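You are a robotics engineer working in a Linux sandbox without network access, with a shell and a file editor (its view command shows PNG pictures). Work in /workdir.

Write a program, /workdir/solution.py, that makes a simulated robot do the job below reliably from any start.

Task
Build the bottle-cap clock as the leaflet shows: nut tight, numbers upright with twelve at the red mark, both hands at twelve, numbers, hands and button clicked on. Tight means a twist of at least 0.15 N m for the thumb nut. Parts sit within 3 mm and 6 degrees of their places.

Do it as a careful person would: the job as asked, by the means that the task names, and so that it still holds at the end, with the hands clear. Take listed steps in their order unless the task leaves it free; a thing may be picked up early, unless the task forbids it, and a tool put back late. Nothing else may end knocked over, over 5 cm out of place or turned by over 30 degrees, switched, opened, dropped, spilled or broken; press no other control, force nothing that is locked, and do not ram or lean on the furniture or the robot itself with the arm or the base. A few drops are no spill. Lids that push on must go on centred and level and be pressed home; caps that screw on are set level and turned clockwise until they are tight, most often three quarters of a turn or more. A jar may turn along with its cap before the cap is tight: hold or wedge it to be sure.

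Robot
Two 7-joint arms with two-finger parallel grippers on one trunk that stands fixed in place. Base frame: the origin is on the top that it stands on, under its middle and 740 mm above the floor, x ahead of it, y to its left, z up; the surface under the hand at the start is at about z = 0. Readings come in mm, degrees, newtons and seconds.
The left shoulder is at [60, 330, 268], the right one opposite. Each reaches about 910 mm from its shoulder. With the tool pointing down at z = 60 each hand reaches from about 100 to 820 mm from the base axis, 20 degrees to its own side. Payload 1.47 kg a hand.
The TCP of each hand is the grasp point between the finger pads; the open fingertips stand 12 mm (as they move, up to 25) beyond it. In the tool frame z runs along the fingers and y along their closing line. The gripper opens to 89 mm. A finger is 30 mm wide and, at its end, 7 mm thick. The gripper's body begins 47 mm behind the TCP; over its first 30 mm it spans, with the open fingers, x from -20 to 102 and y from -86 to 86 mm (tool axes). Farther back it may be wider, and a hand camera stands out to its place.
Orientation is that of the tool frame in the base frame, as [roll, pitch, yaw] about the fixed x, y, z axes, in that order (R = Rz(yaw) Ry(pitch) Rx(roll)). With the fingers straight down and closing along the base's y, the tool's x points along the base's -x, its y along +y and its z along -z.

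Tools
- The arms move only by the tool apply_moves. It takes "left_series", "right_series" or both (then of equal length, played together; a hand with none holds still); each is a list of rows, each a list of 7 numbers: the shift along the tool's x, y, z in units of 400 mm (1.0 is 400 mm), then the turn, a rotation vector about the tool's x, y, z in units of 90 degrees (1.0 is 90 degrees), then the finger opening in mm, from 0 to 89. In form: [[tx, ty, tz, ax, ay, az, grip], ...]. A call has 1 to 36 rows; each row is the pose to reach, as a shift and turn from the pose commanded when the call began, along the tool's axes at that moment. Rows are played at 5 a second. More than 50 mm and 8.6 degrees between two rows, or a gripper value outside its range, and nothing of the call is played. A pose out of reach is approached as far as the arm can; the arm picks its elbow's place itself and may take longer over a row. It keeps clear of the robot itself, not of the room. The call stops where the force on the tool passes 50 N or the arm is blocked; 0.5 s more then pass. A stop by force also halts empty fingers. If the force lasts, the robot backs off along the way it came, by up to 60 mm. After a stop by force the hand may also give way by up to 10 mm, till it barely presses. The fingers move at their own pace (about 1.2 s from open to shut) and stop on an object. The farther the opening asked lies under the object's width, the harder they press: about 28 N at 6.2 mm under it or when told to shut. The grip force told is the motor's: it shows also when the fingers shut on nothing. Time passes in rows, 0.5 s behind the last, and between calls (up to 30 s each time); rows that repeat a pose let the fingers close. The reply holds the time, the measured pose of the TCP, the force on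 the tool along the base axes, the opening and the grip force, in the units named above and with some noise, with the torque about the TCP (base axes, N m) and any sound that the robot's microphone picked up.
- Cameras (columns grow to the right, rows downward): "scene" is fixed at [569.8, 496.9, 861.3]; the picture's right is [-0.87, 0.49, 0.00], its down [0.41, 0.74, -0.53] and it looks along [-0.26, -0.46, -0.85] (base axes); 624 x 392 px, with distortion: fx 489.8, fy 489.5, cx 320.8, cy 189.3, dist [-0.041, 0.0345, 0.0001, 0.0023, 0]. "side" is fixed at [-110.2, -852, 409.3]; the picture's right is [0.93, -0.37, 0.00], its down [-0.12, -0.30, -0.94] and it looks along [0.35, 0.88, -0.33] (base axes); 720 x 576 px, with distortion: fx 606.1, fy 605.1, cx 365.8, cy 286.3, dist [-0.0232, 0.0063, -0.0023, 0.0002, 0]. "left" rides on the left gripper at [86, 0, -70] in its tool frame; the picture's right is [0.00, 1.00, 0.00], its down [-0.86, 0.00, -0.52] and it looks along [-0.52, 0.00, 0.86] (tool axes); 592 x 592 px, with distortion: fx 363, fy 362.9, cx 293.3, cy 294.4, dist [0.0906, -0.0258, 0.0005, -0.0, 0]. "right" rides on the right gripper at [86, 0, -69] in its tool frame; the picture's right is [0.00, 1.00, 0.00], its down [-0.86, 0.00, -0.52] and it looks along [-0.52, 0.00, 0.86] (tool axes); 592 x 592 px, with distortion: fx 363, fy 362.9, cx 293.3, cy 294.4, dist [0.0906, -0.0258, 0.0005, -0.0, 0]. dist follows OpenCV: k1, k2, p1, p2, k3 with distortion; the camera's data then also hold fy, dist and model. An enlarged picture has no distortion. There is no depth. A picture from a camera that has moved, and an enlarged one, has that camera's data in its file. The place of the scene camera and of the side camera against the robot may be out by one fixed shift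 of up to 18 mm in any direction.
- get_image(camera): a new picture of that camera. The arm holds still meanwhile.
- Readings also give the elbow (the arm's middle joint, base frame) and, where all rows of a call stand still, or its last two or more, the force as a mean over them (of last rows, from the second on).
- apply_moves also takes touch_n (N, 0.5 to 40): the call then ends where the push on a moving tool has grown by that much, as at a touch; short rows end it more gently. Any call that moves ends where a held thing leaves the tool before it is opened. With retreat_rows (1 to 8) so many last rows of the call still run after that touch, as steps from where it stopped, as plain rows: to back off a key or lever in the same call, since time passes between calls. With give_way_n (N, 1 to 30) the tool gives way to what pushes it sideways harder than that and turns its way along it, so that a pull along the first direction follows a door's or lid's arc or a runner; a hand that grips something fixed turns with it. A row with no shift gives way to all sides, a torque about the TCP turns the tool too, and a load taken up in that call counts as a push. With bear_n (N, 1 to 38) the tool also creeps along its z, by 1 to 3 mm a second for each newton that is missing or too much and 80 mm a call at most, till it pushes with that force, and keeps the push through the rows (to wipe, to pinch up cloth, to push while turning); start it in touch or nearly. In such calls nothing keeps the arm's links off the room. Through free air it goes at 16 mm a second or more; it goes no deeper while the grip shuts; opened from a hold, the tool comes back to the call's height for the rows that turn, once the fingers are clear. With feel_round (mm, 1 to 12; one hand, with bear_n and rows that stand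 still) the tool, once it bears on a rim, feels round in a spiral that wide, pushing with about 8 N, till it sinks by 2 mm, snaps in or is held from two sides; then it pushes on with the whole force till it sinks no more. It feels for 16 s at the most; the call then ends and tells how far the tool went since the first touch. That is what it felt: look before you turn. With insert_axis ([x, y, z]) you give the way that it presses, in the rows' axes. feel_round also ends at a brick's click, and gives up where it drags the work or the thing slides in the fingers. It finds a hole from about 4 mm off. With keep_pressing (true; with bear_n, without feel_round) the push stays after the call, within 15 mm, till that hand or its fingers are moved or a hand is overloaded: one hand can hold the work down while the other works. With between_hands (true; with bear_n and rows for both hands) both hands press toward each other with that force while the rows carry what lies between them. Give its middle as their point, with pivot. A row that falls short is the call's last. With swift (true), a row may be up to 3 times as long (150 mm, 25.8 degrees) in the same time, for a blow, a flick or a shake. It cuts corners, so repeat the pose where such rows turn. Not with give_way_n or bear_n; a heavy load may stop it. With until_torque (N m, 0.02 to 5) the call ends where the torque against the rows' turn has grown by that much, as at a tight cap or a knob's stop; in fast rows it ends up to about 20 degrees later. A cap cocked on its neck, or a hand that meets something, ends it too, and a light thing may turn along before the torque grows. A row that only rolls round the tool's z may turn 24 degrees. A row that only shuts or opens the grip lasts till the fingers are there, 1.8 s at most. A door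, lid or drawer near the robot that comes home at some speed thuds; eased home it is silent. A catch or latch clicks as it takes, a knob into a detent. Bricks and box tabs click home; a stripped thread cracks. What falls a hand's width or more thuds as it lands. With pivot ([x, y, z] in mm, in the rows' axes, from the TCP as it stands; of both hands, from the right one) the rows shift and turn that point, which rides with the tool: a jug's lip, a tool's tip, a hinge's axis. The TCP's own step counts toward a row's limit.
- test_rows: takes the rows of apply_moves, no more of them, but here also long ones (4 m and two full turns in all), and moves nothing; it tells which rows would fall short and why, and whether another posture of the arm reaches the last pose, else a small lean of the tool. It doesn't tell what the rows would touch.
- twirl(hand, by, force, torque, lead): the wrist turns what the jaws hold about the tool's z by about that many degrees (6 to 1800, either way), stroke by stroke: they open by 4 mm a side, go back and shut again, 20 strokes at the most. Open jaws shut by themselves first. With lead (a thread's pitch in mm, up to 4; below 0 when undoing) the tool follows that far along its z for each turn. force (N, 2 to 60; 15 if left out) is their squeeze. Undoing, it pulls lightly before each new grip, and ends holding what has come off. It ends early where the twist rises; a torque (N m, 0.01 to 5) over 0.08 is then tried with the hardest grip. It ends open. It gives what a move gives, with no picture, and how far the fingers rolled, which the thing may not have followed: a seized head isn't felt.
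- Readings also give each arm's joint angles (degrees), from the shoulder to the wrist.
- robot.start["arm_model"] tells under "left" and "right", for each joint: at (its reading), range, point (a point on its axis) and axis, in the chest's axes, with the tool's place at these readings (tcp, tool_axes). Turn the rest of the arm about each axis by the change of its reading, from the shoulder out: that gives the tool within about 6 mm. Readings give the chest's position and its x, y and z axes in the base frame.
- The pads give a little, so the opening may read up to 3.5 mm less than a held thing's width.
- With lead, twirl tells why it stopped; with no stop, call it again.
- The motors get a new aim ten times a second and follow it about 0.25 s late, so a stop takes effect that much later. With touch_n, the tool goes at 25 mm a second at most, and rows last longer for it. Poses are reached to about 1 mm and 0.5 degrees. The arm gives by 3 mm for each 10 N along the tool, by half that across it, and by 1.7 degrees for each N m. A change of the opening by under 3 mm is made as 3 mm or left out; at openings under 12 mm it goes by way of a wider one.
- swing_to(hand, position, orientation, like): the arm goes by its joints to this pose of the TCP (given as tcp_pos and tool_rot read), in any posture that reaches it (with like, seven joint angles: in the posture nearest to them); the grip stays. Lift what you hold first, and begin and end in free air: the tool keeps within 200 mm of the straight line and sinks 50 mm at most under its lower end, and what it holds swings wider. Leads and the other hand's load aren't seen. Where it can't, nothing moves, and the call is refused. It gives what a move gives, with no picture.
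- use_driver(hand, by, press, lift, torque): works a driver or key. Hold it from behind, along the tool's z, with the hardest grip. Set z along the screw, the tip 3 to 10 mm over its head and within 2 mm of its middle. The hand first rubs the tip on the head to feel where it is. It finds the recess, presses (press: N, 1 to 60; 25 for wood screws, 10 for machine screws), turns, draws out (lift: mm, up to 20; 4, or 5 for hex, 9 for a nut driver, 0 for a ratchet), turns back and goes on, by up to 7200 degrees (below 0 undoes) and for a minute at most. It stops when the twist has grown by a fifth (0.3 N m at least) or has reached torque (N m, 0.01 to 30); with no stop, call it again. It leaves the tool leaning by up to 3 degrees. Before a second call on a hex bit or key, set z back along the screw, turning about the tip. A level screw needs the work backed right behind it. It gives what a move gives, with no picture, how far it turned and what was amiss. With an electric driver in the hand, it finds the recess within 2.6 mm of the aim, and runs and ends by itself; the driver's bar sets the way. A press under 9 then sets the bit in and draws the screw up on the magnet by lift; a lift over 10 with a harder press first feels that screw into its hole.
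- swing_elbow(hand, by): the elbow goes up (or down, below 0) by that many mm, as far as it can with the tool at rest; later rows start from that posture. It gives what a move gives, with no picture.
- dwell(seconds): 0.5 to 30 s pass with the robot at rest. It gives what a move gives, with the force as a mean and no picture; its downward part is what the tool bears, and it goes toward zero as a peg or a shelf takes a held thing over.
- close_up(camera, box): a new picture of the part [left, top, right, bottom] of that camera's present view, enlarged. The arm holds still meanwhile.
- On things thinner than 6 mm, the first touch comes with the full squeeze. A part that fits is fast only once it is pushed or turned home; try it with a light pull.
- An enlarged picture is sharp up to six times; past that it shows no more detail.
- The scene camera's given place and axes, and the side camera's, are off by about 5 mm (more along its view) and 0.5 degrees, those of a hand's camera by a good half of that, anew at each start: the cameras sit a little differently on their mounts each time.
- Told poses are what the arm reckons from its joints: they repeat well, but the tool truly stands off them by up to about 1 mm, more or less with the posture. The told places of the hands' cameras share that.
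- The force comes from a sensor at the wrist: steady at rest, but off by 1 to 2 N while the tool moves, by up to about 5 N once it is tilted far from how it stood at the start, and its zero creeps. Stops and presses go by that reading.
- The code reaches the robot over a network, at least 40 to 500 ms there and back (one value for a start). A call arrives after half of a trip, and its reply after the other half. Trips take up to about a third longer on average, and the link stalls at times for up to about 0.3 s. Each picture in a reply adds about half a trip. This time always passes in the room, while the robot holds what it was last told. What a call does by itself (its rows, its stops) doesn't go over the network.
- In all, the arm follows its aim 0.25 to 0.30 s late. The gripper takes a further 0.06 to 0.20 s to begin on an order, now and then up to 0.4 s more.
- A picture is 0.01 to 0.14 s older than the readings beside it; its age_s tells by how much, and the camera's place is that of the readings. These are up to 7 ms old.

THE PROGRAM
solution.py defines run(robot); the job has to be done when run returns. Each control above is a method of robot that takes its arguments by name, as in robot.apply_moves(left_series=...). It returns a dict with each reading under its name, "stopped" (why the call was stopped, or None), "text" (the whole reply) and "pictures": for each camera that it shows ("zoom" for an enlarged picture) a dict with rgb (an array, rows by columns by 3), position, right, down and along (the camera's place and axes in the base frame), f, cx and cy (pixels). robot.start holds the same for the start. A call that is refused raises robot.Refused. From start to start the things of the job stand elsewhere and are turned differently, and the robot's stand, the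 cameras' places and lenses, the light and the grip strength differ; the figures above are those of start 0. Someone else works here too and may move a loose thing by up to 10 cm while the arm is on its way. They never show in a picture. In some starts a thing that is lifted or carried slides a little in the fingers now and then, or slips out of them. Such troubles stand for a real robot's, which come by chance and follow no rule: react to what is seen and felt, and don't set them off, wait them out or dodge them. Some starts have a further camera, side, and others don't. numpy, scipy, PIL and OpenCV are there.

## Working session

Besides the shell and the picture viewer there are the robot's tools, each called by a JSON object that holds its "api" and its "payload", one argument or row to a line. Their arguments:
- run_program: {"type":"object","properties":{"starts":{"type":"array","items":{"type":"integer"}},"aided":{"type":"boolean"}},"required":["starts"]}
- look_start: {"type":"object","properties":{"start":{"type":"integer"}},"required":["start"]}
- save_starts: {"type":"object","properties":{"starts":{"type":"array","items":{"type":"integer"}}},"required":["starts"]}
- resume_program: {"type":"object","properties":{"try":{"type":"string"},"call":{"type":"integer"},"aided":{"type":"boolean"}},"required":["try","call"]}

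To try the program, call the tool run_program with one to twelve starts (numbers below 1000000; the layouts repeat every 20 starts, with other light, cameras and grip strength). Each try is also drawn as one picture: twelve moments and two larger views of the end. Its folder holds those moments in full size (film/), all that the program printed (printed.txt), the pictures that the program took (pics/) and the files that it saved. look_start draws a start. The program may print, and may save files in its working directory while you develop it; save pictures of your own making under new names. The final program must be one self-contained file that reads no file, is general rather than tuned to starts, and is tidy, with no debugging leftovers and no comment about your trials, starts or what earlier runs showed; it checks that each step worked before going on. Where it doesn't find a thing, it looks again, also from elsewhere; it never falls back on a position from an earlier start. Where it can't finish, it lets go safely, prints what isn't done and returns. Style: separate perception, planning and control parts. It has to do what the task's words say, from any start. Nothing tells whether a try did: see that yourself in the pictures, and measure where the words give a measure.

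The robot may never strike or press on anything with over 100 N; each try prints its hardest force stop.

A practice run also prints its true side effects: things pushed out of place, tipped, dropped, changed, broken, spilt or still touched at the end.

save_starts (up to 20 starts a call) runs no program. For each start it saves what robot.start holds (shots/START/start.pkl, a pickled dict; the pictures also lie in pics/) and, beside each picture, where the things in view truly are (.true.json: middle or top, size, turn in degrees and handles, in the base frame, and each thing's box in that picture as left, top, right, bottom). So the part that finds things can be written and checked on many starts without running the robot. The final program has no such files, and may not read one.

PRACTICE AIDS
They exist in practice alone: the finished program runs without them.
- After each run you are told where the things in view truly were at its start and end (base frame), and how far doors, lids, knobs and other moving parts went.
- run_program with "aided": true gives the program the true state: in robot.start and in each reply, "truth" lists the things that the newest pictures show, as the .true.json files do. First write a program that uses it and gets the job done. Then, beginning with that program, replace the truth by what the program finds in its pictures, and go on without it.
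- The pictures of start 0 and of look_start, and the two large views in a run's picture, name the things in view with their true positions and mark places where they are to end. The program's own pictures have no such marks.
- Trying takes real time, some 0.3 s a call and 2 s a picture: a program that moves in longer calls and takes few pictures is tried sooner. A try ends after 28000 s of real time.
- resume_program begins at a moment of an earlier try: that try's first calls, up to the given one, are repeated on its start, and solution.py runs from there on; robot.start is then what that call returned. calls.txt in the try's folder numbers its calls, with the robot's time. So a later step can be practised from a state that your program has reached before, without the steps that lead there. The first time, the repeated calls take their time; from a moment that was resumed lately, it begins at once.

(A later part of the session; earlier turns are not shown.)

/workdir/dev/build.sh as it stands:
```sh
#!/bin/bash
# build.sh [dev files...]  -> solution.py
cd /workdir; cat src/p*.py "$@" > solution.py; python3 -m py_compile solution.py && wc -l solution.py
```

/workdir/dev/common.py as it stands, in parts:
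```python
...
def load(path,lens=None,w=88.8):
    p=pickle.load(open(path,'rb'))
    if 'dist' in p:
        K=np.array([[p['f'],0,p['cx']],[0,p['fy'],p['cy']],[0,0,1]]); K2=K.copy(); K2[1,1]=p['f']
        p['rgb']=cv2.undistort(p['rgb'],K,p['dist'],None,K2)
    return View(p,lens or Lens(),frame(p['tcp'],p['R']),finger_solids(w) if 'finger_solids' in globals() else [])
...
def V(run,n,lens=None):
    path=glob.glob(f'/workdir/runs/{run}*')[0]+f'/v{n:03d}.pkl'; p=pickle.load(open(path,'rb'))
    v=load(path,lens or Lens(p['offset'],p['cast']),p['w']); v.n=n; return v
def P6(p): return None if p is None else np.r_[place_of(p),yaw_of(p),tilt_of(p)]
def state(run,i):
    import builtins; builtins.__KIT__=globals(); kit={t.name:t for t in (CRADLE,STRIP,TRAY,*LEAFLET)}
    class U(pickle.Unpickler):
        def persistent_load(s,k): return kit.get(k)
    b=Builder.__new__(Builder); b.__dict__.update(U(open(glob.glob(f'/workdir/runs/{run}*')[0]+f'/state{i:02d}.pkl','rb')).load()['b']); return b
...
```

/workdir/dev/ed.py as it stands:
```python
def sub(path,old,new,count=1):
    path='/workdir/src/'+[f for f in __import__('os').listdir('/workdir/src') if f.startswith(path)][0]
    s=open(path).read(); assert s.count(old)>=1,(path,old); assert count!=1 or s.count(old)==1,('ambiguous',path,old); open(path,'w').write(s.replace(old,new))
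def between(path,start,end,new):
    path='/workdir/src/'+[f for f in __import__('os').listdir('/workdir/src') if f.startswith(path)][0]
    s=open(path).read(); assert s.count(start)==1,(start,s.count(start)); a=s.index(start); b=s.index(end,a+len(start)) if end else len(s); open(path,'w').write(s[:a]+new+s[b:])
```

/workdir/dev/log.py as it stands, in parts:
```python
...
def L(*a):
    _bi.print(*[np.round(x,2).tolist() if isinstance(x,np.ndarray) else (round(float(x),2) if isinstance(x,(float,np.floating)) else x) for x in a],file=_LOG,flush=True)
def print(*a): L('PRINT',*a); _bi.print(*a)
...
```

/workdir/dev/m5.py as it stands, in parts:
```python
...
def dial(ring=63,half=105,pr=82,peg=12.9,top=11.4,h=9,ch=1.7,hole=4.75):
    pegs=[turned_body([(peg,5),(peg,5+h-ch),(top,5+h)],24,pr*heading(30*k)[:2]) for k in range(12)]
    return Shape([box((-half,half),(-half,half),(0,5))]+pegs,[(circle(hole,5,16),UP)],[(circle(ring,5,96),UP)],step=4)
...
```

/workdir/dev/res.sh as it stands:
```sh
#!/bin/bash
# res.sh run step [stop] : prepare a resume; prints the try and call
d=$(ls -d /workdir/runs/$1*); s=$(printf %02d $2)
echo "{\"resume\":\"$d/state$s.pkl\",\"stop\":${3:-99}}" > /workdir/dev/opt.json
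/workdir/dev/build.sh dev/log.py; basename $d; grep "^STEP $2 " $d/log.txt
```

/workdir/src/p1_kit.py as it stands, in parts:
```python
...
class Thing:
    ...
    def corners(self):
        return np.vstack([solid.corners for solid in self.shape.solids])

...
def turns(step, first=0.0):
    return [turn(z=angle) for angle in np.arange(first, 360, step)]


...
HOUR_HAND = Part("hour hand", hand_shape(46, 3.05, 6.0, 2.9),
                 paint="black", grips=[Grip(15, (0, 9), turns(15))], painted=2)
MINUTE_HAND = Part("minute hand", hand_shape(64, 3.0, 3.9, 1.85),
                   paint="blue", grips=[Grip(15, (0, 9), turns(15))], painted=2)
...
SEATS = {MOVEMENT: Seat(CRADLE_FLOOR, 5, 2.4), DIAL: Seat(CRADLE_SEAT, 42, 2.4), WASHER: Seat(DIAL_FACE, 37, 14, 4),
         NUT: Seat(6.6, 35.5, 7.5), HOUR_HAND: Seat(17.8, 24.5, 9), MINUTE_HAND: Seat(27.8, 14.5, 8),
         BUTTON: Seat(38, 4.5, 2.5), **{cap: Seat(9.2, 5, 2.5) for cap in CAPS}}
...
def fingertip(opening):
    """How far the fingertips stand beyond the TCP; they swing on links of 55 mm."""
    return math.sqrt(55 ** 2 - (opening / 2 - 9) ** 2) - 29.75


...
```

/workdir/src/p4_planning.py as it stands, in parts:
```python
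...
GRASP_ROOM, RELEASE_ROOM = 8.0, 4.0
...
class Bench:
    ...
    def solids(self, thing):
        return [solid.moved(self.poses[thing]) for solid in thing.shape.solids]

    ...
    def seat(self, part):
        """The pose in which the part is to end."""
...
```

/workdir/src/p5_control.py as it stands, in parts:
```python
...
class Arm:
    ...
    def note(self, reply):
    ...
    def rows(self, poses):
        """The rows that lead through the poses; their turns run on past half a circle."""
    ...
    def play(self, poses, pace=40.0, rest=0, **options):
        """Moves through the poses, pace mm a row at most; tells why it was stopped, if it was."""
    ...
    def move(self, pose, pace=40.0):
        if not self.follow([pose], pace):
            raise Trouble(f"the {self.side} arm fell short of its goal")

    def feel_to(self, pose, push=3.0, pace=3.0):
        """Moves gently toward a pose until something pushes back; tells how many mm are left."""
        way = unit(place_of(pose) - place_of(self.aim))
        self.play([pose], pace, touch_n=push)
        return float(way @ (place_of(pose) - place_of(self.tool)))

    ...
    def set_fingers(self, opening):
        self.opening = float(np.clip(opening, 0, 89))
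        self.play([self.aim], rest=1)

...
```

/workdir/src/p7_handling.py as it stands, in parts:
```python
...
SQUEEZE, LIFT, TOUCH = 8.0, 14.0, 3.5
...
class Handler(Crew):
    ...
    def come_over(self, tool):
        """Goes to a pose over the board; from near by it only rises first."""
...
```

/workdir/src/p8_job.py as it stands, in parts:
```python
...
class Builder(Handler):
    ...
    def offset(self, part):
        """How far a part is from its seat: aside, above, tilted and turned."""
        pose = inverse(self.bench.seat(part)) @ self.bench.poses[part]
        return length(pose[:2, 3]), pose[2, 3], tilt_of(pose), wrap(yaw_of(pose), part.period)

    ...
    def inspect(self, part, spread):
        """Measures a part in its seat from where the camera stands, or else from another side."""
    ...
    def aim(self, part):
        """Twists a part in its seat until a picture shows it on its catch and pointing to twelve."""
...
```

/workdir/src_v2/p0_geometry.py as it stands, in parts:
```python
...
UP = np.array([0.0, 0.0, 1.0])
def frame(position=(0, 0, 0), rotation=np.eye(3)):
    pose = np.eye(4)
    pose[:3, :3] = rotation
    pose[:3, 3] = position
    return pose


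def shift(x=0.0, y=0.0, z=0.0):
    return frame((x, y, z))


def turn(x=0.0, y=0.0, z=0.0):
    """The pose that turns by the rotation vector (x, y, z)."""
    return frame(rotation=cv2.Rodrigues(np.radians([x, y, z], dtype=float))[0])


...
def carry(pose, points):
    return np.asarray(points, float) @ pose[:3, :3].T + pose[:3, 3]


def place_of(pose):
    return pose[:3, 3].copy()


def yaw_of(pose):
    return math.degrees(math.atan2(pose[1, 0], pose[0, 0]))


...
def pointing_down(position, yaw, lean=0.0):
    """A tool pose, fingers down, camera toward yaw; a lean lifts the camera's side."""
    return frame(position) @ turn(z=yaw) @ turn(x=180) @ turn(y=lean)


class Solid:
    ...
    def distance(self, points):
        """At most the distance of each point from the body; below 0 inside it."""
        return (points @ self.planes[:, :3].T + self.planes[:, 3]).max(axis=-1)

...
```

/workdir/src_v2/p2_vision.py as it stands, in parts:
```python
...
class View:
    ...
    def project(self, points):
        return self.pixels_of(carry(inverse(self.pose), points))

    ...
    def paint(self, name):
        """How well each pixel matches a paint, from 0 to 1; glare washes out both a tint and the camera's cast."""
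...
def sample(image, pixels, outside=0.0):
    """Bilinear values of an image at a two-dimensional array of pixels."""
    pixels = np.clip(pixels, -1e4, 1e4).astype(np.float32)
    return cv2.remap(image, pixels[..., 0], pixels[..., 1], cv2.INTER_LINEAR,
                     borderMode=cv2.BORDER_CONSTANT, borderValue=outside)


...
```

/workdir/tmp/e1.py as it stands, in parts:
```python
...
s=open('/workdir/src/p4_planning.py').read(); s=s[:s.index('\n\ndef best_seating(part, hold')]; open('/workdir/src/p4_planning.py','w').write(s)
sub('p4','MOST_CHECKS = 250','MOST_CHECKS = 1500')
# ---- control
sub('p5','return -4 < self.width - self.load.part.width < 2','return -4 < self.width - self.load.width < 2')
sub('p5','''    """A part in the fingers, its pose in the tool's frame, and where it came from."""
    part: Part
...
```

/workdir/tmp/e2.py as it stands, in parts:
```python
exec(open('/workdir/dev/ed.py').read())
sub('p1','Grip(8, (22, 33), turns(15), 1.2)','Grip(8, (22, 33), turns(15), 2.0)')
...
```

```bash
cd /workdir && cat > dev/exp_press4.py <<'EOF'
def _top(self,part,opening,most,re=False):
    arm=self.arm
    top = place_of(self.bench.seat(part)) + UP * (9 + fingertip(opening))
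    tool = pointing_down(top, yaw_of(arm.aim))
    self.come_over(shift(z=7) @ tool)
    arm.set_fingers(opening)
    if re: arm.opening=arm.width+0.3
    arm.feel_to(shift(z=-1) @ tool, TOUCH, pace=1.5)
    touch=arm.aim; tr=[arm.width]
    for k in range(2,16,1 if most>20 else 2):
        p=shift(z=-k)@touch
        arm.note(arm.robot.apply_moves(**arm.rows([p,p,p]))); arm.aim=p
        tr.append((arm.force.tolist(),round(arm.tool[2,3],1),arm.width,arm.reply[arm.side+'_finger_force']))
        if arm.clicked or arm.force[2]>most: break
    L('RES',part.name,opening,re,arm.clicked,*tr)
    arm.play([touch],2)
    arm.move(shift(z=2.5) @ arm.aim, pace=2.5)
    arm.set_fingers(part.width + GRASP_ROOM)
    arm.move(shift(z=7) @ tool, pace=5)
    self.inspect(part, (0.7, 0.7, 3, 4, 4, 6)); L('RES  ->',np.array(self.offset(part)))
def _click(self,part):
    self.aim(part); L('RES  ->',np.array(self.offset(part)))
    for o,re in _OPT['tests']:
        _top(self,part,o,8,re)
        if self.clicked: return
    _top(self,part,_OPT['final'][0],38,_OPT['final'][1])
Builder.click=_click
TRIES=1
EOF
dev/res.sh 031_start69 18 20 && python3 - <<'EOF'
import json
o=json.load(open('/workdir/dev/opt.json')); o['tests']=[(7.5,0),(9,0),(10.5,0),(10.5,1),(12,0)]; o['final']=(10.5,0); json.dump(o,open('/workdir/dev/opt.json','w'))
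EOF
dev/build.sh dev/log.py dev/exp_press4.py
```

```text
2578 solution.py
031_start69
STEP 18 hour hand after call 600 real 671
2606 solution.py
```

{"api": "resume_program", "payload": {
  "try": "031_start69",
  "call": 600
}}

```text
start 69: the program ran to its end; ended at 1133 s after 117 calls; force stops 0; side effects: none; picture: runs/033_start69/film.png
truly, at the start (base frame, mm): clock movement middle [215.0, 521.0, 29.0], turned 102.0 degrees; clock face board middle [426.0, 433.0, 42.0], turned -75.0 degrees; steel washer middle [390.0, -43.0, 21.0], turned -76.0 degrees; number cap middle [104.0, -4.0, 26.0], turned -47.0 degrees; number cap middle [130.0, -49.0, 26.0], turned -84.0 degrees; number cap middle [157.0, -94.0, 26.0], turned -54.0 degrees; number cap middle [184.0, -138.0, 26.0], turned -29.0 degrees; number cap middle [148.0, 22.0, 26.0], turned -69.0 degrees; number cap middle [175.0, -22.0, 26.0], turned -41.0 degrees; number cap middle [202.0, -67.0, 26.0], turned -91.0 degrees; number cap middle [228.0, -112.0, 26.0], turned -51.0 degrees; number cap middle [193.0, 49.0, 26.0], turned -74.0 degrees; number cap middle [220.0, 4.0, 26.0], turned -35.0 degrees; number cap middle [246.0, -40.0, 26.0], turned -65.0 degrees; number cap middle [273.0, -85.0, 26.0], turned -24.0 degrees; thumb nut middle [532.0, 87.0, 5.0], turned 167.0 degrees
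truly, at the end (base frame, mm): clock movement middle [357.0, 200.0, 41.0], turned -91.0 degrees; clock face board middle [346.0, 200.0, 35.0], turned -90.0 degrees; steel washer middle [346.0, 200.0, 34.0], turned -37.0 degrees; number cap middle [275.0, 241.0, 40.0], turned -90.0 degrees; number cap middle [387.0, 129.0, 40.0], turned -90.0 degrees; number cap middle [417.0, 241.0, 40.0], turned -90.0 degrees; number cap middle [305.0, 129.0, 40.0], turned -90.0 degrees; number cap middle [346.0, 282.0, 40.0], turned -90.0 degrees; number cap middle [428.0, 200.0, 40.0], turned -91.0 degrees; number cap middle [275.0, 159.0, 40.0], turned -90.0 degrees; number cap middle [417.0, 159.0, 40.0], turned -90.0 degrees; number cap middle [346.0, 118.0, 40.0], turned -91.0 degrees; number cap middle [387.0, 271.0, 40.0], turned -90.0 degrees; number cap middle [264.0, 200.0, 40.0], turned -90.0 degrees; number cap middle [305.0, 271.0, 40.0], turned -90.0 degrees; thumb nut middle [345.0, 200.0, 39.0], turned -144.0 degrees
Setback: the hour hand is 0.1 mm aside, 0.3 mm high and turned by 6 degrees.
Giving up: a step failed 1 times.
Not fitted: hour hand, minute hand, button.
```

```bash
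cd /workdir && grep -E "RES|PRINT" runs/033_start69/log.txt | cut -c1-520
```

```text
RES  -> [0.52, 2.05, 4.38, -0.12]
RES hour hand 7.5 0 False 6.5 ([-1.2, -1.5, 4.6], np.float64(81.1), 6.8, 0.2) ([-2.1, -3.5, 8.1], np.float64(81.0), 6.8, 0.4)
RES  -> [0.34, 1.99, 3.04, 3.33]
RES hour hand 9 0 False 9.4 ([-1.0, -1.1, 4.4], np.float64(81.0), 9.4, 0.1) ([-1.9, -3.0, 7.7], np.float64(81.1), 9.4, 0.3) ([-2.8, -3.6, 10.9], np.float64(81.0), 9.4, 0.9)
RES  -> [0.15, 1.92, 1.45, 3.46]
RES hour hand 10.5 0 False 10.1 ([-0.2, -0.2, 4.1], np.float64(81.3), 10.1, 0.3) ([-1.7, -2.6, 7.5], np.float64(81.2), 10.1, 0.2) ([-1.8, -3.6, 10.6], np.float64(81.1), 10.4, 0.8)
RES  -> [0.58, 2.34, 5.57, 5.52]
RES hour hand 10.5 1 False 10.1 ([-1.0, -1.1, 4.6], np.float64(81.3), 10.1, 0.3) ([-1.7, -2.4, 7.8], np.float64(81.1), 10.1, 0.3) ([-1.5, -1.8, 10.5], np.float64(81.0), 10.1, 0.2)
RES  -> [0.27, 1.88, 1.74, 5.12]
RES hour hand 12 0 False 11.9 ([-0.6, -0.4, 4.2], np.float64(81.0), 11.9, 1.0) ([-0.6, -1.3, 7.1], np.float64(80.8), 12.2, 1.0) ([-1.3, -3.1, 10.1], np.float64(80.2), 12.2, 1.4)
RES  -> [0.3, 2.26, 4.97, 5.2]
RES hour hand 10.5 0 True 10.1 ([-1.0, -0.9, 4.6], np.float64(81.2), 10.1, 0.2) ([-1.6, -2.1, 6.4], np.float64(81.2), 10.1, 0.0) ([-0.8, -1.8, 7.6], np.float64(81.1), 10.1, 0.0) ([-0.9, -0.7, 8.2], np.float64(80.9), 10.4, 0.7) ([-1.2, -1.6, 10.1], np.float64(80.8), 10.4, 0.4) ([-1.7, -2.5, 11.9], np.float64(80.8), 10.4, 1.2) ([-2.2, -3.6, 13.5], np.float64(80.7), 10.4, 1.2) ([-2.0, -4.0, 13.8], np.float64(80.7), 10.4, 1.2) ([-2.4, -4.7, 15.6], np.float64(80.7), 10.4, 1.1) ([-2.9, -5.6, 17.2], np.float64(80.5), 10.8
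RES  -> [0.05, 0.69, 0.58, 5.72]
PRINT Setback: the hour hand is 0.1 mm aside, 0.3 mm high and turned by 6 degrees.
PRINT Giving up: a step failed 1 times.
PRINT Not fitted: hour hand, minute hand, button.
```

```bash
cd /workdir && cat src/p2_vision.py
```

```text
# ---------------------------------------------------------------------------
# Perception: pictures, colours and the fitting of shapes to edges
# ---------------------------------------------------------------------------

TABLE_TINT = np.array([-0.23, -0.19])
HOUSING_SLOPE = 0.72  # Below this slope of its rays a camera may see its own gripper.

# For each paint: log(red / green), log(blue / green) and brightness, each as
# the four corners of a trapezoid of membership.
ANY = (-1e4, -1e3, 1e3, 1e4)
PAINTS = {
    "table": ((-0.6, -0.45, -0.16, -0.08), (-0.7, -0.5, -0.05, 0.05), ANY),
    "wood": ((0.04, 0.10, 0.45, 0.6), (-0.85, -0.7, -0.18, -0.1), ANY),
    "orange": ((0.19, 0.27, 0.5, 0.65), (-0.85, -0.7, -0.3, -0.2), ANY),
    "pale": ((-0.14, -0.08, 0.06, 0.12), (-0.3, -0.22, 0.15, 0.25), (70, 100, 300, 301)),
    "black": ((-0.19, -0.12, 0.14, 0.24), (-0.3, -0.14, 0.2, 0.3), (-2, -1, 80, 110)),
    "steel": ((-0.16, -0.1, 0.05, 0.1), (-0.16, -0.08, 0.3, 0.4), (35, 55, 300, 301)),
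    "red": ((0.45, 0.7, 9, 10), (-0.6, -0.4, 0.3, 0.4), ANY),
    "blue": ((-10, -9, -0.15, -0.02), (0.1, 0.3, 9, 10), ANY),
    "yellow": ((-0.35, -0.2, 0.5, 0.7), (-10, -9, -0.8, -0.6), ANY),
    "teal": ((-10, -9, -0.6, -0.42), (-0.5, -0.4, 0.05, 0.15), ANY),
}


def log_tint(rgb):
    logs = np.log(rgb + 4)
    return logs[..., [0, 2]] - logs[..., 1:2]


@dataclass
class Lens:
    """What has been learnt about one hand's camera."""
    offset: np.ndarray = field(default_factory=lambda: np.eye(4))
    cast: np.ndarray = field(default_factory=lambda: np.zeros(2))

    def learn_cast(self, view):
        tint = log_tint(view.smooth)[(view.paint("table") > 0.5) & view.clear]
        if len(tint) > 5000:
            self.cast = np.median(tint, axis=0) - TABLE_TINT


class View:
    """An undistorted picture of a hand's camera, and the fingers that stand in it."""

    def __init__(self, picture, lens, tool, fingers):
        self.rgb = picture["rgb"].astype(np.float32)
        self.smooth = cv2.GaussianBlur(self.rgb, (0, 0), 1.0)
        self.focal, self.centre = picture["f"], np.array([picture["cx"], picture["cy"]])
        self.told = told_pose(picture)
        self.lens, self.tool, self.fingers = lens, tool, fingers
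        self.size = np.array(self.rgb.shape[1::-1])
        self.clear = ~self.cover(fingers, tool, grow=6)
        self.clear[max(0, round(self.centre[1] + HOUSING_SLOPE * self.focal)):] = False
        self._paints = {}

    @property
    def pose(self):
        return self.told @ self.lens.offset

    def pixels_of(self, in_camera):
        return in_camera[..., :2] / np.maximum(in_camera[..., 2:], 1.0) * self.focal + self.centre

    def project(self, points):
        return self.pixels_of(carry(inverse(self.pose), points))

    def rays(self, pixels):
        flat = (np.asarray(pixels, float) - self.centre) / self.focal
        return unit(np.concatenate([flat, np.ones_like(flat[..., :1])], axis=-1)) @ self.pose[:3, :3].T

    def at_height(self, pixels, z):
        eye, rays = place_of(self.pose), self.rays(pixels)
        return eye + rays * (z - eye[2]) / rays[..., 2:]

    def scale(self, point):
        """Pixels for each mm at this point."""
        return self.focal / max(carry(inverse(self.pose), point)[2], 1.0)

    def contains(self, pixels, border=0):
        return np.all((pixels >= border) & (pixels <= self.size - 1 - border), axis=-1)

    def cover(self, solids, pose=np.eye(4), grow=0):
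        """The pixels that these solids take up."""
        mask = np.zeros(self.size[::-1], np.uint8)
        for solid in solids:
            pixels = np.clip(self.project(carry(pose, solid.corners)), -3e4, 3e4)
            outline = cv2.convexHull(np.round(pixels).astype(np.int32))
            cv2.fillConvexPoly(mask, outline, 1)
            if grow:
                cv2.polylines(mask, [outline], True, 1, 2 * int(grow))
        return mask > 0

    def paint(self, name):
        """How well each pixel matches a paint, from 0 to 1; glare washes out both a tint and the camera's cast."""
        if name not in self._paints:
            glare = np.interp(self.smooth[..., :2].min(axis=2, keepdims=True), (235, 250), (0, 1))
            tint = (log_tint(self.smooth) - self.lens.cast * (1 - glare)) * (1 + 0.9 * glare)
            channels = tint[..., 0], tint[..., 1], self.smooth[..., 1]
            fits = [np.interp(channel, corners, (0, 1, 1, 0))
                    for channel, corners in zip(channels, PAINTS[name])]
            self._paints[name] = np.prod(fits, axis=0).astype(np.float32)
        return self._paints[name]


def told_pose(picture):
    axes = np.c_[picture["right"], picture["down"], picture["along"]]
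    return frame(picture["position"], Rotation.from_matrix(axes).as_matrix())


def sample(image, pixels, outside=0.0):
    """Bilinear values of an image at a two-dimensional array of pixels."""
    pixels = np.clip(pixels, -1e4, 1e4).astype(np.float32)
    return cv2.remap(image, pixels[..., 0], pixels[..., 1], cv2.INTER_LINEAR,
                     borderMode=cv2.BORDER_CONSTANT, borderValue=outside)


@dataclass
class Edges:
    """Edge points of a shape in one view, and where the picture has them."""
    view: View
    points: np.ndarray
    normals: np.ndarray
    targets: np.ndarray
    weights: np.ndarray
    scale: float

    def misses(self, to_camera):
        """How far each point lies off its edge, in mm."""
        pixels = self.view.pixels_of(carry(to_camera, self.points))
        return np.sum((pixels - self.targets) * self.normals, axis=1) / self.scale


def edges_in_sight(view, shape, pose, others, outline_only):
    """The shape's edge points that the view can show, with their pixels and outward normals."""
    eye = place_of(view.pose)
    index, outline = shape.visible(carry(inverse(pose), eye))
    if outline_only:
        index = index[outline]
    for solids, where in ((view.fingers, view.tool), (others, np.eye(4))):
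        for solid in solids:
            points = carry(inverse(where) @ pose, shape.points[index])
            index = index[~solid.hides(points, carry(inverse(where), eye), skin=0.0)]
    index = index[view.contains(view.project(carry(pose, shape.points[index])), border=4)]
    points = shape.points[index]
    pixels = view.project(carry(pose, points))
    along = unit(view.project(carry(pose, points + 0.1 * shape.directions[index])) - pixels)
    normals = along[:, ::-1] * (1, -1)
    outside = points + 0.1 * (shape.normal_a[index] + shape.normal_b[index])
    outward = np.sum((view.project(carry(pose, outside)) - pixels) * normals, axis=1)
    return index, pixels, normals * np.where(outward < 0, -1, 1)[:, None]


def match_edges(view, shape, pose, reach, paint=None, others=()):
    """Looks for each edge point within reach (mm) of where the pose puts it.

    With a paint only the outline counts, and only where that paint ends.
    """
    index, pixels, normals = edges_in_sight(view, shape, pose, others, paint is not None)
    scale = view.scale(place_of(pose))
    if len(index) == 0:
        return Edges(view, np.zeros((0, 3)), normals, pixels, np.zeros(0), scale)
    span = max(reach * scale, 2.5)
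    steps = np.arange(-math.ceil(span) - 3, math.ceil(span) + 4)
    across = pixels[:, None] + steps[None, :, None] * normals[:, None]
    along = (normals[:, ::-1] * (1, -1))[:, None]
    colours = np.mean([sample(view.smooth, across + k * along) for k in (-1.5, 0, 1.5)], axis=0)
    sharpness = np.linalg.norm(np.gradient(colours, axis=1), axis=2)
    if paint is None:
        logs = np.log(colours + 20)
        cues = np.dstack([0.5 * logs[..., 1], logs[..., 0] - logs[..., 1], logs[..., 2] - logs[..., 1]])
        strength = np.linalg.norm(np.gradient(cues, axis=1), axis=2) / 0.03
        dip = np.maximum(np.gradient(np.gradient(colours[..., 1], axis=1), axis=1), 0)
        stroke = shape.stroke[index]
        strength[stroke], sharpness[stroke] = dip[stroke] / 3, dip[stroke]
    else:
        member = np.mean([sample(view.paint(paint), across + k * along) for k in (-1.5, 0, 1.5)], axis=0)
        strength = np.maximum(-ndimage.gaussian_filter1d(member, 1.5, axis=1, order=1), 0) / 0.08
    strength *= view.contains(across, border=2)
    peaks = (strength >= np.roll(strength, 1, axis=1)) & (strength >= np.roll(strength, -1, axis=1))
    merit = np.sqrt(strength) * peaks * np.exp(-(steps / span) ** 2) * (np.abs(steps) <= span)
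    best = np.clip(merit.argmax(axis=1), 3, len(steps) - 4)
    rows = np.arange(len(index))
    weights = np.clip(strength[rows, best] - 0.2, 0, 1) * (merit.max(axis=1) > 0)
    near = best[:, None] + np.arange(-2, 3)
    best = near[rows, sharpness[rows[:, None], near].argmax(axis=1)]
    before, peak, after = (sharpness[rows, best + k] for k in (-1, 0, 1))
    fraction = np.clip(0.5 * (after - before) / np.maximum(2 * peak - before - after, 1e-6), -0.5, 0.5)
    targets = pixels + (steps[best] + fraction)[:, None] * normals
    return Edges(view, shape.points[index], normals, targets, weights, scale)


def adjust(matches, to_camera, values, spread, tolerance):
    """Robust least squares of the edge misses; spread is each value's prior, 0 to hold it."""
    free = np.flatnonzero(spread)
    values = values.copy()
    trust = np.concatenate([m.weights * 25 / max(m.weights.sum(), 25) for m in matches]) / 0.1 ** 2

    def misses(trial):
        return np.concatenate([m.misses(to_camera(trial, m.view)) for m in matches])

    for _ in range(4):
        now = misses(values)
        slopes = np.array([(misses(values + 1e-3 * np.eye(len(values))[k]) - now) / 1e-3 for k in free])
        weighted = slopes * trust / (1 + (now / tolerance) ** 2) ** 2
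        prior = 1 / spread[free] ** 2
        values[free] -= np.linalg.solve(weighted @ slopes.T + np.diag(prior),
                                        weighted @ now + prior * values[free])
    return values


def agreement(views, shape, pose, paint=None, others=()):
    """The share of the shape's edges that the views show in their place."""
    found = total = 0
    for view in views:
        edges = match_edges(view, shape, pose, 2 * shape.play, paint, others)
        close = np.abs(edges.misses(inverse(view.pose) @ pose)) < max(shape.play, 1.5 / edges.scale)
        found += np.sum(close & (edges.weights > 0.1))
        total += len(close)
    return found / max(total, 12)


def fit(views, shape, guess, spread, reaches, paint=None, others=(), start=None):
    """The pose near the guess at which the shape's edges meet those of the views."""
    spread = np.array(spread, float)
    values = np.zeros(6) if start is None else six_of(inverse(guess) @ start)
    for reach in reaches:
        matches = [match_edges(view, shape, guess @ motion(values), reach, paint, others) for view in views]
        values = adjust(matches, lambda trial, view: inverse(view.pose) @ guess @ motion(trial),
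                        values, spread, max(0.5 * reach, 1.0 / matches[0].scale))
    return guess @ motion(values)


def calibrate(views, shape, guess, own_poses, others):
    """Fits the views' lens and the pose of a shape that each view shows at its own pose; returns the pose."""
    lens = views[0].lens
    spread = np.array([8, 8, 0, 0.2, 0.2, 3, 4, 4, 4, 0.5, 0.5, 0.5])
    values = np.r_[np.zeros(6), six_of(lens.offset)]

    def to_camera(trial, view):
        return inverse(view.told @ motion(trial[6:])) @ guess @ motion(trial[:6])

    matches = [match_edges(view, shape, pose, 0.6, None, others) for view, pose in zip(views, own_poses)]
    for tolerance in (10, 3, 1, 0.5):
        values = adjust(matches, to_camera, values, spread, tolerance)
    lens.offset = motion(values[6:])
    return guess @ motion(values[:6])
```

```bash
cd /workdir && cat src/p3_finding.py
```

```text
# ---------------------------------------------------------------------------
# Perception: finding the things of the kit and reading the caps
# ---------------------------------------------------------------------------

TABLE_X, TABLE_Y = (-40.0, 740.0), (-880.0, 760.0)
MAP_STEP, LABEL_STEP = 4.0, 0.3
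WELL_SEEN, PLAINLY_SEEN = 0.55, 0.9  # shares of a part's edges


def map_grid(x_range=TABLE_X, y_range=TABLE_Y, step=MAP_STEP):
    """Points on the plane z = 0, as an array of x by y by 3."""
    x, y = np.meshgrid(np.arange(*x_range, step), np.arange(*y_range, step), indexing="ij")
    return np.dstack([x, y, np.zeros_like(x)])


def paint_map(views, paint, grid):
    """For each point of the grid: 1 where the views show the paint, -1 where not, 0 where they show nothing."""
    total = seen = 0
    for view in views:
        pixels = view.project(grid)
        clear = sample(view.clear.astype(np.float32), pixels)
        total, seen = total + clear * (2 * sample(view.paint(paint), pixels) - 1), seen + clear
    return total / np.maximum(seen, 1)


def match_pattern(views, thing, grid, yaws, allowed=True):
    """How well at best the thing's pattern shows on the grid, from -1 to 1, and at which level pose."""
    maps = [paint_map(views, patch.paint, grid + patch.z * UP) for patch in thing.pattern]
    half = math.ceil((0.71 * thing.size + 20) / MAP_STEP)
    best = -1.0, None
    for yaw in yaws:
        score = 0
        for patch, image in zip(thing.pattern, maps):
            kernel = np.zeros((2 * half + 1, 2 * half + 1), np.float32)
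            cells = np.round(patch.points @ turn(z=yaw)[:2, :2].T / MAP_STEP).astype(int) + half
            np.add.at(kernel, tuple(cells.T), patch.weight / len(cells))
            score = score + cv2.filter2D(image, -1, kernel, borderType=cv2.BORDER_CONSTANT)
        score = np.where(allowed, score, -9) / sum(abs(patch.weight) for patch in thing.pattern)
        cell = np.unravel_index(score.argmax(), score.shape)
        if score[cell] > best[0]:
            best = float(score[cell]), frame(grid[cell]) @ turn(z=yaw)
    return best


def find_large(views, thing, height=0.0, taken=()):
    """The level pose of a large thing anywhere on the table, but not on the taken solids; or None."""
    grid = map_grid()
    allowed = np.ones(grid.shape[:2], bool)
    for solid in taken:
        allowed &= solid.distance(grid + solid.corners[:, 2].mean() * UP) > 30
    period = 90 if thing in (CRADLE, DIAL) else 180
    score, pose = match_pattern(views, thing, grid + height * UP, np.arange(-period / 2, period / 2, 5), allowed)
    if score < 0.4:
        return None
    return fit(views, thing.shape, pose, (6, 6, 0, 0, 0, 3), (8, 5, 3, 2))


def find_near(view, thing, guess, held=False):
    """The pose of a large thing within a few cm and degrees of the guess, as one view has it; held keeps it level."""
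    (x, y, z), span = place_of(guess), 0.71 * thing.size + 50
    grid = map_grid((x - span, x + span), (y - span, y + span)) + z * UP
    near = np.linalg.norm(grid - (x, y, z), axis=2) < 35
    pose = match_pattern([view], thing, grid, yaw_of(guess) + np.arange(-6, 7, 3), near)[1]
    spread = (6, 6, 0, 0, 0, 3) if held else (6, 6, 8, 1, 1, 3)
    return fit([view], thing.shape, pose, spread, (7, 5, 3.5, 2.5, 1.5, 1, 0.6))


def facing_right_way(views, thing, pose):
    """Of the four quarter turns of a square thing, the one at which the views show its front."""
    def likeness(turned):
        return sum(patch.weight * paint_map(views, patch.paint, carry(turned, [
            np.c_[patch.points, np.full(len(patch.points), patch.z)]])).mean() for patch in thing.front)

    return max((pose @ spin for spin in turns(90)), key=likeness)


def find_papers(views, taken):
    """Wedges, side by side, that hold the leaflet and the card, which lean back behind the work."""
    grid = map_grid((470, TABLE_X[1]))
    pale = paint_map(views, "pale", grid) > 0.3
    for view in views:
        pale &= sample(view.cover(taken, grow=12).astype(np.float32), view.project(grid)) == 0
    pale = ndimage.binary_opening(ndimage.binary_closing(pale, iterations=3), np.ones((8, 8)))
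    wedges = []
    for first in range(0, grid.shape[1], 10):
        points = grid[:, first:first + 10][pale[:, first:first + 10]]
        if len(points):
            foot = points[:, 0].min() - MAP_STEP
            wedges.append(Solid([(foot + x, y, z) for x, z in ((0, 0), (200, 0), (160, 300))
                                 for y in (points[:, 1].min() - MAP_STEP, points[:, 1].max() + MAP_STEP)]))
    return wedges


@dataclass
class Blob:
    """A patch of a part's paint in one view, and how much it looks like the part."""
    view: View
    outline: np.ndarray
    middle: np.ndarray
    merit: float


def blobs_of(view, part, known, height):
    """Patches of about the part's paint and size that none of the known solids accounts for."""
    open_view = view.clear & ~view.cover(known, grow=3)
    gap = max(1, round(0.5 * view.scale(view.at_height(view.size / 2, height))))
    mask = cv2.morphologyEx(((view.paint(part.paint) > 0.5) & open_view).astype(np.uint8), cv2.MORPH_CLOSE,
                            np.ones((2 * gap + 1, 2 * gap + 1)))
    slopes = np.gradient(np.log(view.smooth + 20), axis=(0, 1))
    sharp = ndimage.maximum_filter(np.sqrt(np.square(slopes).sum(axis=(0, 3))), 3) / 0.1
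    sharp = np.minimum(sharp, 1) * ndimage.minimum_filter(open_view, 5, mode="constant")
    whole = sum(solid.hull.area for solid in part.shape.solids[:part.painted]) / 4
    blobs = []
    for outline in cv2.findContours(mask, cv2.RETR_EXTERNAL, cv2.CHAIN_APPROX_NONE)[0]:
        moments, outline = cv2.moments(outline), outline[:, 0]
        if moments["m00"] > 4:
            middle = np.array([moments["m10"], moments["m01"]]) / moments["m00"]
            point = view.at_height(middle, height)
            share = (moments["m00"] + len(outline) / 2) / view.scale(point) ** 2 / whole
            if 0.25 < share < 2.6 and TABLE_X[0] < point[0] < TABLE_X[1] and view.rays(middle)[2] < -0.4:
                solidity = moments["m00"] / cv2.contourArea(cv2.convexHull(outline))
                merit = sharp[outline[:, 1], outline[:, 0]].mean() ** 2 * min(solidity / 0.7, 1)
                blobs.append(Blob(view, outline, middle, merit * math.exp(-math.log(share / 1.2) ** 2 / 2)))
    return blobs


def triangulate(views, pixels):
    """The point nearest to the rays through one pixel of each view."""
    across = [np.eye(3) - np.outer(ray, ray) for ray in map(View.rays, views, pixels)]
    return np.linalg.lstsq(sum(across), sum(a @ place_of(view.pose) for a, view in zip(across, views)), rcond=None)[0]


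@functools.lru_cache(maxsize=None)
def orientations(spin_step):
    """Rotations about 15 degrees apart in the direction of z, and spin_step apart about it."""
    leans = [turn(z=azimuth) @ turn(y=tilt) for tilt in range(0, 181, 15)
             for azimuth in np.linspace(0, 360, max(1, round(24 * math.sin(math.radians(tilt)))), endpoint=False)]
    return np.array([lean @ spin for lean in leans for spin in turns(spin_step)])


def silhouette_overlaps(blob, part, poses):
    """How well the part's silhouette at each pose covers the blob once their middles meet, and the shifts for that."""
    side = 64
    zoom = side / (1.7 * part.size * blob.view.scale(poses[0][:3, 3]))

    def drawn(outlines, middle):
        image = np.zeros((side, side), np.uint8)
        for outline in outlines:
            cv2.fillPoly(image, [np.round(((outline - middle) * zoom + side / 2) * 16).astype(np.int32)], 1, shift=4)
        return image

    seen = drawn([blob.outline], blob.middle)
    corners = [blob.view.project(solid.corners @ poses[:, :3, :3].transpose(0, 2, 1) + poses[:, None, :3, 3])
               for solid in part.shape.solids[:part.painted]]
    overlaps, shifts = [], []
    for pixels in zip(*corners):
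        hulls = [cv2.convexHull(points.astype(np.float32))[:, 0] for points in pixels]
        moments = np.sum([[cv2.moments(hull)[key] for key in ("m10", "m01", "m00")] for hull in hulls], axis=0)
        middle = moments[:2] / moments[2]
        model = drawn(hulls, middle)
        overlaps.append(cv2.countNonZero(model & seen) / cv2.countNonZero(model | seen))
        shifts.append(blob.middle - middle)
    return np.array(overlaps), np.array(shifts)


def pose_from_blobs(blobs, part, others):
    """The part's pose, however it lies, from its blobs in two or more views; None if they don't show it."""
    views = [blob.view for blob in blobs]
    centre = triangulate(views, [blob.middle for blob in blobs])
    core = np.mean([solid.corners.mean(axis=0) for solid in part.shape.solids[:part.painted]], axis=0)
    round_part = part.period < 360 or part.number
    poses = frame(centre) @ orientations(360 if round_part else 15) @ frame(-core)
    overlaps, shifts = zip(*(silhouette_overlaps(blob, part, poses) for blob in blobs))
    ranking = np.argsort(-np.mean(overlaps, axis=0))
    chosen = [next(index for index in ranking if tilt_of(poses[index]) < 1)]
    for index in ranking[:60]:
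        if len(chosen) < 4 and all(gap_between(poses[index], poses[other])[1] > 25 for other in chosen[1:]):
            chosen.append(index)
    spins = turns(90) if part is MOVEMENT else [np.eye(4), turn(z=15)] if part is NUT else [np.eye(4)]
    body = Shape(part.shape.solids[:part.painted])
    best = 1.2, None
    for (index, tipping), side in itertools.product(zip(chosen, (0, 12, 12, 12)), (np.eye(4), part.turned_over(np.eye(4)))):
        moved = triangulate(views, [view.project(centre) + shifted[index] for view, shifted in zip(views, shifts)])
        guess = frame(moved - centre) @ poses[index] @ side
        rough = fit(views, body, guess, (3, 3, 3, tipping, tipping, 12), (4, 3, 2, 1.5, 1), part.paint, others)
        for spin in spins:
            pose, shown = refine(views, part, rough @ spin, (2, 2, 2, 4, 4, 6), 2 if part is MOVEMENT else 1, others)
            sunk = max(0, -2 - carry(pose, part.corners)[:, 2].min())
            merit = shown + np.mean([silhouette_overlaps(blob, part, pose[None])[0] for blob in blobs]) - sunk / 10
            if merit > best[0]:
                best = merit, pose
    return best[1]


def pose_in_fingers(view, part, guess, middle):
    """The pose of a held part, which may have slid about the middle of the grip, and the share of it that shows."""
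    def refined(start):
        return refine([view], part, start, (1.5, 1.5, 0.5, 3, 3, 4), 2)

    pivot = frame(middle, view.tool[:3, :3])
    slides = [pivot @ motion(sign * step) @ inverse(pivot)
              for step in np.diag((4, 0, 3, 9, 9, 9)) if step.any() for sign in (1, -1)]
    pose, shown = refined(guess)
    for _ in range(4):
        if shown > PLAINLY_SEEN:
            break
        best = max((refined(slide @ pose) for slide in slides), key=lambda found: found[1])
        if best[1] < shown + 0.04:
            break
        pose, shown = best
    return refined(pose) if gap_between(guess, pose)[1] > 3 else (pose, shown)


def refine(views, part, guess, spread, reach, others=()):
    """The part's pose within reach of the guess, and the share of its edges that show there."""
    reaches = [step for step in (3, 2, 1.4, 1, 0.7, 0.5, 0.4) if step <= reach]
    if not part.label:
        pose = fit(views, part.shape, guess, spread, reaches, None, others)
        return pose, share_shown(views, part.shape, pose, None, others)
    facing = [view for view in views if faces(guess, view) > 0.4]
    if facing:
        score, start = match_label(facing[0], part, guess, reach + 3)
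        guess = frame(place_of(guess), start[:3, :3])
        pose = fit(facing, part.label, guess, spread, (0.7, 0.5, 0.4, 0.3), None, others, start)
        return pose, share_shown(facing, part.label, pose, None, others) if score > 0.65 else 0.0
    pose = fit(views, part.shape, guess, spread, [*reaches[:-2], 1], part.paint, others)
    inside = [sample(view.paint(part.paint), view.project(carry(pose, [circle(6, CAP_TOP)]))).mean()
              for view in views if faces(pose, view) < -0.6]
    if np.mean(inside or [1]) < 0.3:
        return pose, 0.0
    return pose, 0.5 + 0.3 * share_shown(views, part.shape, pose, part.paint, others)


def faces(pose, view):
    """How squarely the top of a thing faces the camera, from -1 to 1."""
    return unit(place_of(view.pose) - place_of(pose)) @ pose[:3, 2]


def share_shown(views, shape, pose, paint, others):
    """The share of a shape's edges that show; between several views the arm's own errors are allowed for."""
    if len(views) == 1:
        return agreement(views, shape, pose, paint, others)
    own_poses = [fit([view], shape, pose, (0.3, 0.3, 0.3, 0, 0, 0), (1, 0.5), paint, others) for view in views]
    return np.mean([agreement([view], shape, own, paint, others) for view, own in zip(views, own_poses)])


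@functools.lru_cache(maxsize=None)
def label_kernels(number):
    """The disc of a label, and for each 5 degrees of turn its print with mean 0 and length 1."""
    half = round(10.2 / LABEL_STEP)
    disc = (np.hypot(*np.mgrid[-half:half + 1, -half:half + 1]) <= half).astype(np.float32)
    kernels = []
    for spin in turns(5):
        ink = np.zeros(disc.shape, np.uint8)
        outlines = [np.round((carry(spin, outline)[:, 1::-1] / LABEL_STEP + half) * 16).astype(np.int32)
                    for outline in number_outlines(number)]
        ink = cv2.GaussianBlur(cv2.fillPoly(ink, outlines, 255, shift=4).astype(np.float32), (0, 0), 0.8)
        kernel = (ink[disc > 0].mean() - ink) * disc
        kernels.append((spin, kernel / length(kernel)))
    return disc, kernels


def match_label(view, cap, guess, reach):
    """How well at best the cap's number shows within reach of the guess, from 0 to 1, and at which pose."""
    disc, kernels = label_kernels(cap.number)
    span = (len(disc) // 2 + round(reach / LABEL_STEP)) * LABEL_STEP
    grid = map_grid(*[(-span, span + LABEL_STEP / 2)] * 2, LABEL_STEP)
    image = sample(view.smooth.max(axis=2), view.project(carry(guess, grid + CAP_TOP * UP))) + 10
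    paper = cv2.morphologyEx(image, cv2.MORPH_CLOSE, cv2.getStructuringElement(cv2.MORPH_ELLIPSE, (15, 15)))
    image = 200 * (image / paper - 1)
    sums, squares = (cv2.matchTemplate(values, disc, cv2.TM_CCORR) for values in (image, image * image))
    contrast = np.sqrt(np.maximum(squares - sums ** 2 / disc.sum(), 25 * disc.sum()))
    best = 0.0, guess
    for spin, kernel in kernels:
        score = cv2.matchTemplate(image, kernel, cv2.TM_CCORR) / contrast
        row, column = np.unravel_index(score.argmax(), score.shape)
        if score[row, column] > best[0]:
            best = float(score[row, column]), guess @ frame(grid[row + len(disc) // 2, column + len(disc) // 2]) @ spin
    return best


def read_tray(view, tray, caps):
    """The poses of those of the caps that the view shows on the tray's posts."""
    matches = [[match_label(view, cap, tray @ frame(place), 5) for place in TRAY_PLACES] for cap in caps]
    pairs = zip(*linear_sum_assignment([[score for score, _ in row] for row in matches], maximize=True))
    return {caps[row]: matches[row][column][1] for row, column in pairs if matches[row][column][0] > 0.75}


def bare_table(views, grid):
    """For each point of the grid, how far the nearest spot is that the views don't show as bare table."""
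    bare = ndimage.binary_closing(paint_map(views, "table", grid) > 0)
    return ndimage.distance_transform_edt(bare) * MAP_STEP
```

```bash
cd /workdir && cat dev/common.py && python3 - <<'EOF'
exec(open('dev/ed.py').read())
sub('p3','''def refine(views, part, guess, spread, reach, others=()):''','''def hand_on_shaft(view, hand, seat, others):
    """The pose of a hand that hangs at any turn on the shaft, and the share of it that shows.

    A loose hand rests above its seat, and its blade droops.
    """
    reach = hand.corners[:, 0].max()
    along = np.arange(13, reach - 5, 2.0)
    probes = np.array([[(x, y, 1.4) for x in along] for y in (0, -9, 9)])
    shows = np.where(view.clear, view.paint(hand.paint) - 0.5, 0).astype(np.float32)
    found = []
    for height, droop in ((0, 0), (2, 0), (2, 5), (7, 3)):
        poses = [shift(z=height) @ seat @ spin @ turn(y=droop) for spin in turns(1.5)]
        blade, *flanks = np.array([sample(shows, view.project(carry(pose, probes))).mean(axis=1) for pose in poses]).T
        guess = poses[ndimage.uniform_filter1d(2 * blade - sum(flanks), 7, mode="wrap").argmax()]
        found.append(refine([view], hand, guess, (0.7, 0.7, 1.5, 3, 3, 5), 3, others))
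    return max(found, key=lambda result: result[1])


def refine(views, part, guess, spread, reach, others=()):''')
EOF
cat > dev/t_hand.py <<'EOF'
exec(open('/workdir/dev/common.py').read())
import glob,re,sys,time
for d in sorted(glob.glob('/workdir/runs/0[23]*')):
    run=d.split('/')[-1]
    if not any(run.startswith(a) for a in sys.argv[1:]): continue
    step=None; shaft=None; dial=None; mode=None
    for line in open(d+'/log.txt'):
        if line.startswith('STEP'): step=int(line.split()[1])
        if line.startswith(' >'): mode=line.split()[1]
        m=re.match(r'  agree (shaft|dial) \[.*?\] (\[.*?\])',line)
        if m:
            if m[1]=='shaft': shaft=eval(m[2])
            else: dial=eval(m[2])
        m=re.match(r'  refine (hour|minute) hand v \[(\d+)\] (\[.*?\]) d .* shown (.*)',line)
        if m and mode in('aim','confirm') and step in (18,19):
            part=HOUR_HAND if m[1]=='hour' else MINUTE_HAND
            try: b=state(run,step)['bench']
            except Exception as e: continue
            seat=frame((shaft[0],shaft[1],dial[2]+SEATS[part].height))@turn(z=dial[3])
            v=V(run,int(m[2])); t=time.process_time()
            others=[s for p in b.fitted for s in b.solids(p) if s.high[2]>seat[2,3] and s.distance(place_of(seat))<100]
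            pose,shown=hand_on_shaft(v,part,seat,others)
            o=eval(m[3]); n=P6(pose)
            print(run[-7:],m[1][0],m[2],mode[0],'old z%.1f y%.1f t%.1f'%(o[2],o[3],o[4]),m[4],' new z%.1f y%.1f t%.1f %.2f'%(n[2],n[3],n[4],shown),'cpu %.1f'%(time.process_time()-t))
EOF
dev/build.sh >/dev/null; python3 dev/t_hand.py 031
```

```text
import sys,glob,pickle,copy,json,os
for _f in sorted(glob.glob('/workdir/src/p*.py')): exec(compile(open(_f).read(),_f,'exec'),globals())
np.set_printoptions(precision=2,suppress=True,linewidth=170)
def load(path,lens=None,w=88.8):
    p=pickle.load(open(path,'rb'))
    if 'dist' in p:
        K=np.array([[p['f'],0,p['cx']],[0,p['fy'],p['cy']],[0,0,1]]); K2=K.copy(); K2[1,1]=p['f']
        p['rgb']=cv2.undistort(p['rgb'],K,p['dist'],None,K2)
    return View(p,lens or Lens(),frame(p['tcp'],p['R']),finger_solids(w) if 'finger_solids' in globals() else [])
def overlay(view,items,crop=None,size=592,gain=1.2):
    im=np.clip(view.rgb[:,:,::-1]*gain,0,255).astype(np.uint8)
    x0,y0,s=0,0,592
    if crop is not None:
        c=view.project(crop[0]); s=int(crop[1]*view.scale(crop[0])); x0,y0=int(c[0]-s/2),int(c[1]-s/2)
    k=size/s
    im=cv2.warpAffine(im,np.array([[k,0,-k*x0],[0,k,-k*y0]]),(size,size),flags=cv2.INTER_LINEAR)
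    for shape,pose in items:
        idx,px,_=edges_in_sight(view,shape,pose,(),False)
        for q in (px-(x0,y0))*k: cv2.circle(im,(int(q[0]*16),int(q[1]*16)),12,(255,0,255),-1,cv2.LINE_AA,4)
    return im
def tile(ims,cols,out='/workdir/tmp/s.png'):
    ims=list(ims)
    while len(ims)%cols: ims.append(np.zeros_like(ims[0]))
    cv2.imwrite(out,np.vstack([np.hstack(ims[i:i+cols]) for i in range(0,len(ims),cols)]))
def label(im,t): cv2.putText(im,t,(4,14),0,0.45,(0,255,255),1); return im
from scipy.spatial import cKDTree
def dims_fit(build,dims,V,pose,spread,reaches=(2,1.5,1,0.7,0.5,0.4,0.3),lens=False,sig=1.0,name=''):
    keys=list(dims); dims=dict(dims); sp=np.r_[spread,[sig]*len(keys),np.array([4,4,4,.5,.5,.5])*lens]
    for r in reaches:
        S=build(**dims); G=[]
        for k in keys:
            S2=build(**{**dims,k:dims[k]+1e-3}); d,i=cKDTree(S2.points).query(S.points)
            G.append((S2.points[i]-S.points)/1e-3*(d<0.01)[:,None])
        G=np.array(G).reshape(len(keys),len(S.points),3); tree=cKDTree(S.points); M=[]
        for v in V:
            e=match_edges(v,S,pose,r); i=tree.query(e.points)[1]; P0=e.points.copy()
            def misses(t,e=e,g=G[:,i],P0=P0):
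                pts=P0+np.tensordot(t[6:-6],g,1)
                px=e.view.pixels_of(carry(inverse(e.view.pose@motion(t[-6:]))@pose@motion(t[:6]),pts))
                return np.sum((px-e.targets)*e.normals,1)/e.scale
            e.misses=misses; M.append(e)
        t=adjust(M,lambda t,v:t,np.zeros(len(sp)),sp,max(r/2,1/M[0].scale))
        pose=pose@motion(t[:6])
        for k,d in zip(keys,t[6:-6]): dims[k]+=d
        if lens: V[0].lens.offset=V[0].lens.offset@motion(t[-6:])
    S=build(**dims)
    print(name,six_of(pose),{k:round(float(v),2) for k,v in dims.items()},'agree',round(agreement(V,S,pose),2),six_of(V[0].lens.offset) if lens else '')
    return S,pose
def V(run,n,lens=None):
    path=glob.glob(f'/workdir/runs/{run}*')[0]+f'/v{n:03d}.pkl'; p=pickle.load(open(path,'rb'))
    v=load(path,lens or Lens(p['offset'],p['cast']),p['w']); v.n=n; return v
def P6(p): return None if p is None else np.r_[place_of(p),yaw_of(p),tilt_of(p)]
def state(run,i):
    import builtins; builtins.__KIT__=globals(); kit={t.name:t for t in (CRADLE,STRIP,TRAY,*LEAFLET)}
    class U(pickle.Unpickler):
        def persistent_load(s,k): return kit.get(k)
    b=Builder.__new__(Builder); b.__dict__.update(U(open(glob.glob(f'/workdir/runs/{run}*')[0]+f'/state{i:02d}.pkl','rb')).load()['b']); return b
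def misfit(view,shape,pose,others=(),size=592,gain=1.3):
    im=np.clip(255*(view.rgb[:,:,::-1]/255)**(1/gain),0,255).astype(np.uint8).copy()
    e=match_edges(view,shape,pose,0.6,None,others); ok=(np.abs(e.misses(inverse(view.pose)@pose))<max(0.3,1.5/e.scale))&(e.weights>0.1)
    for q,o,w in zip(view.project(carry(pose,e.points)),ok,e.weights): cv2.circle(im,(int(q[0]*16),int(q[1]*16)),18,(0,255,0) if o else (0,0,255) if w>0.1 else (255,0,0),-1,cv2.LINE_AA,4)
    return label(cv2.resize(im,(size,size),interpolation=cv2.INTER_AREA),'%.2f'%ok.mean())
```

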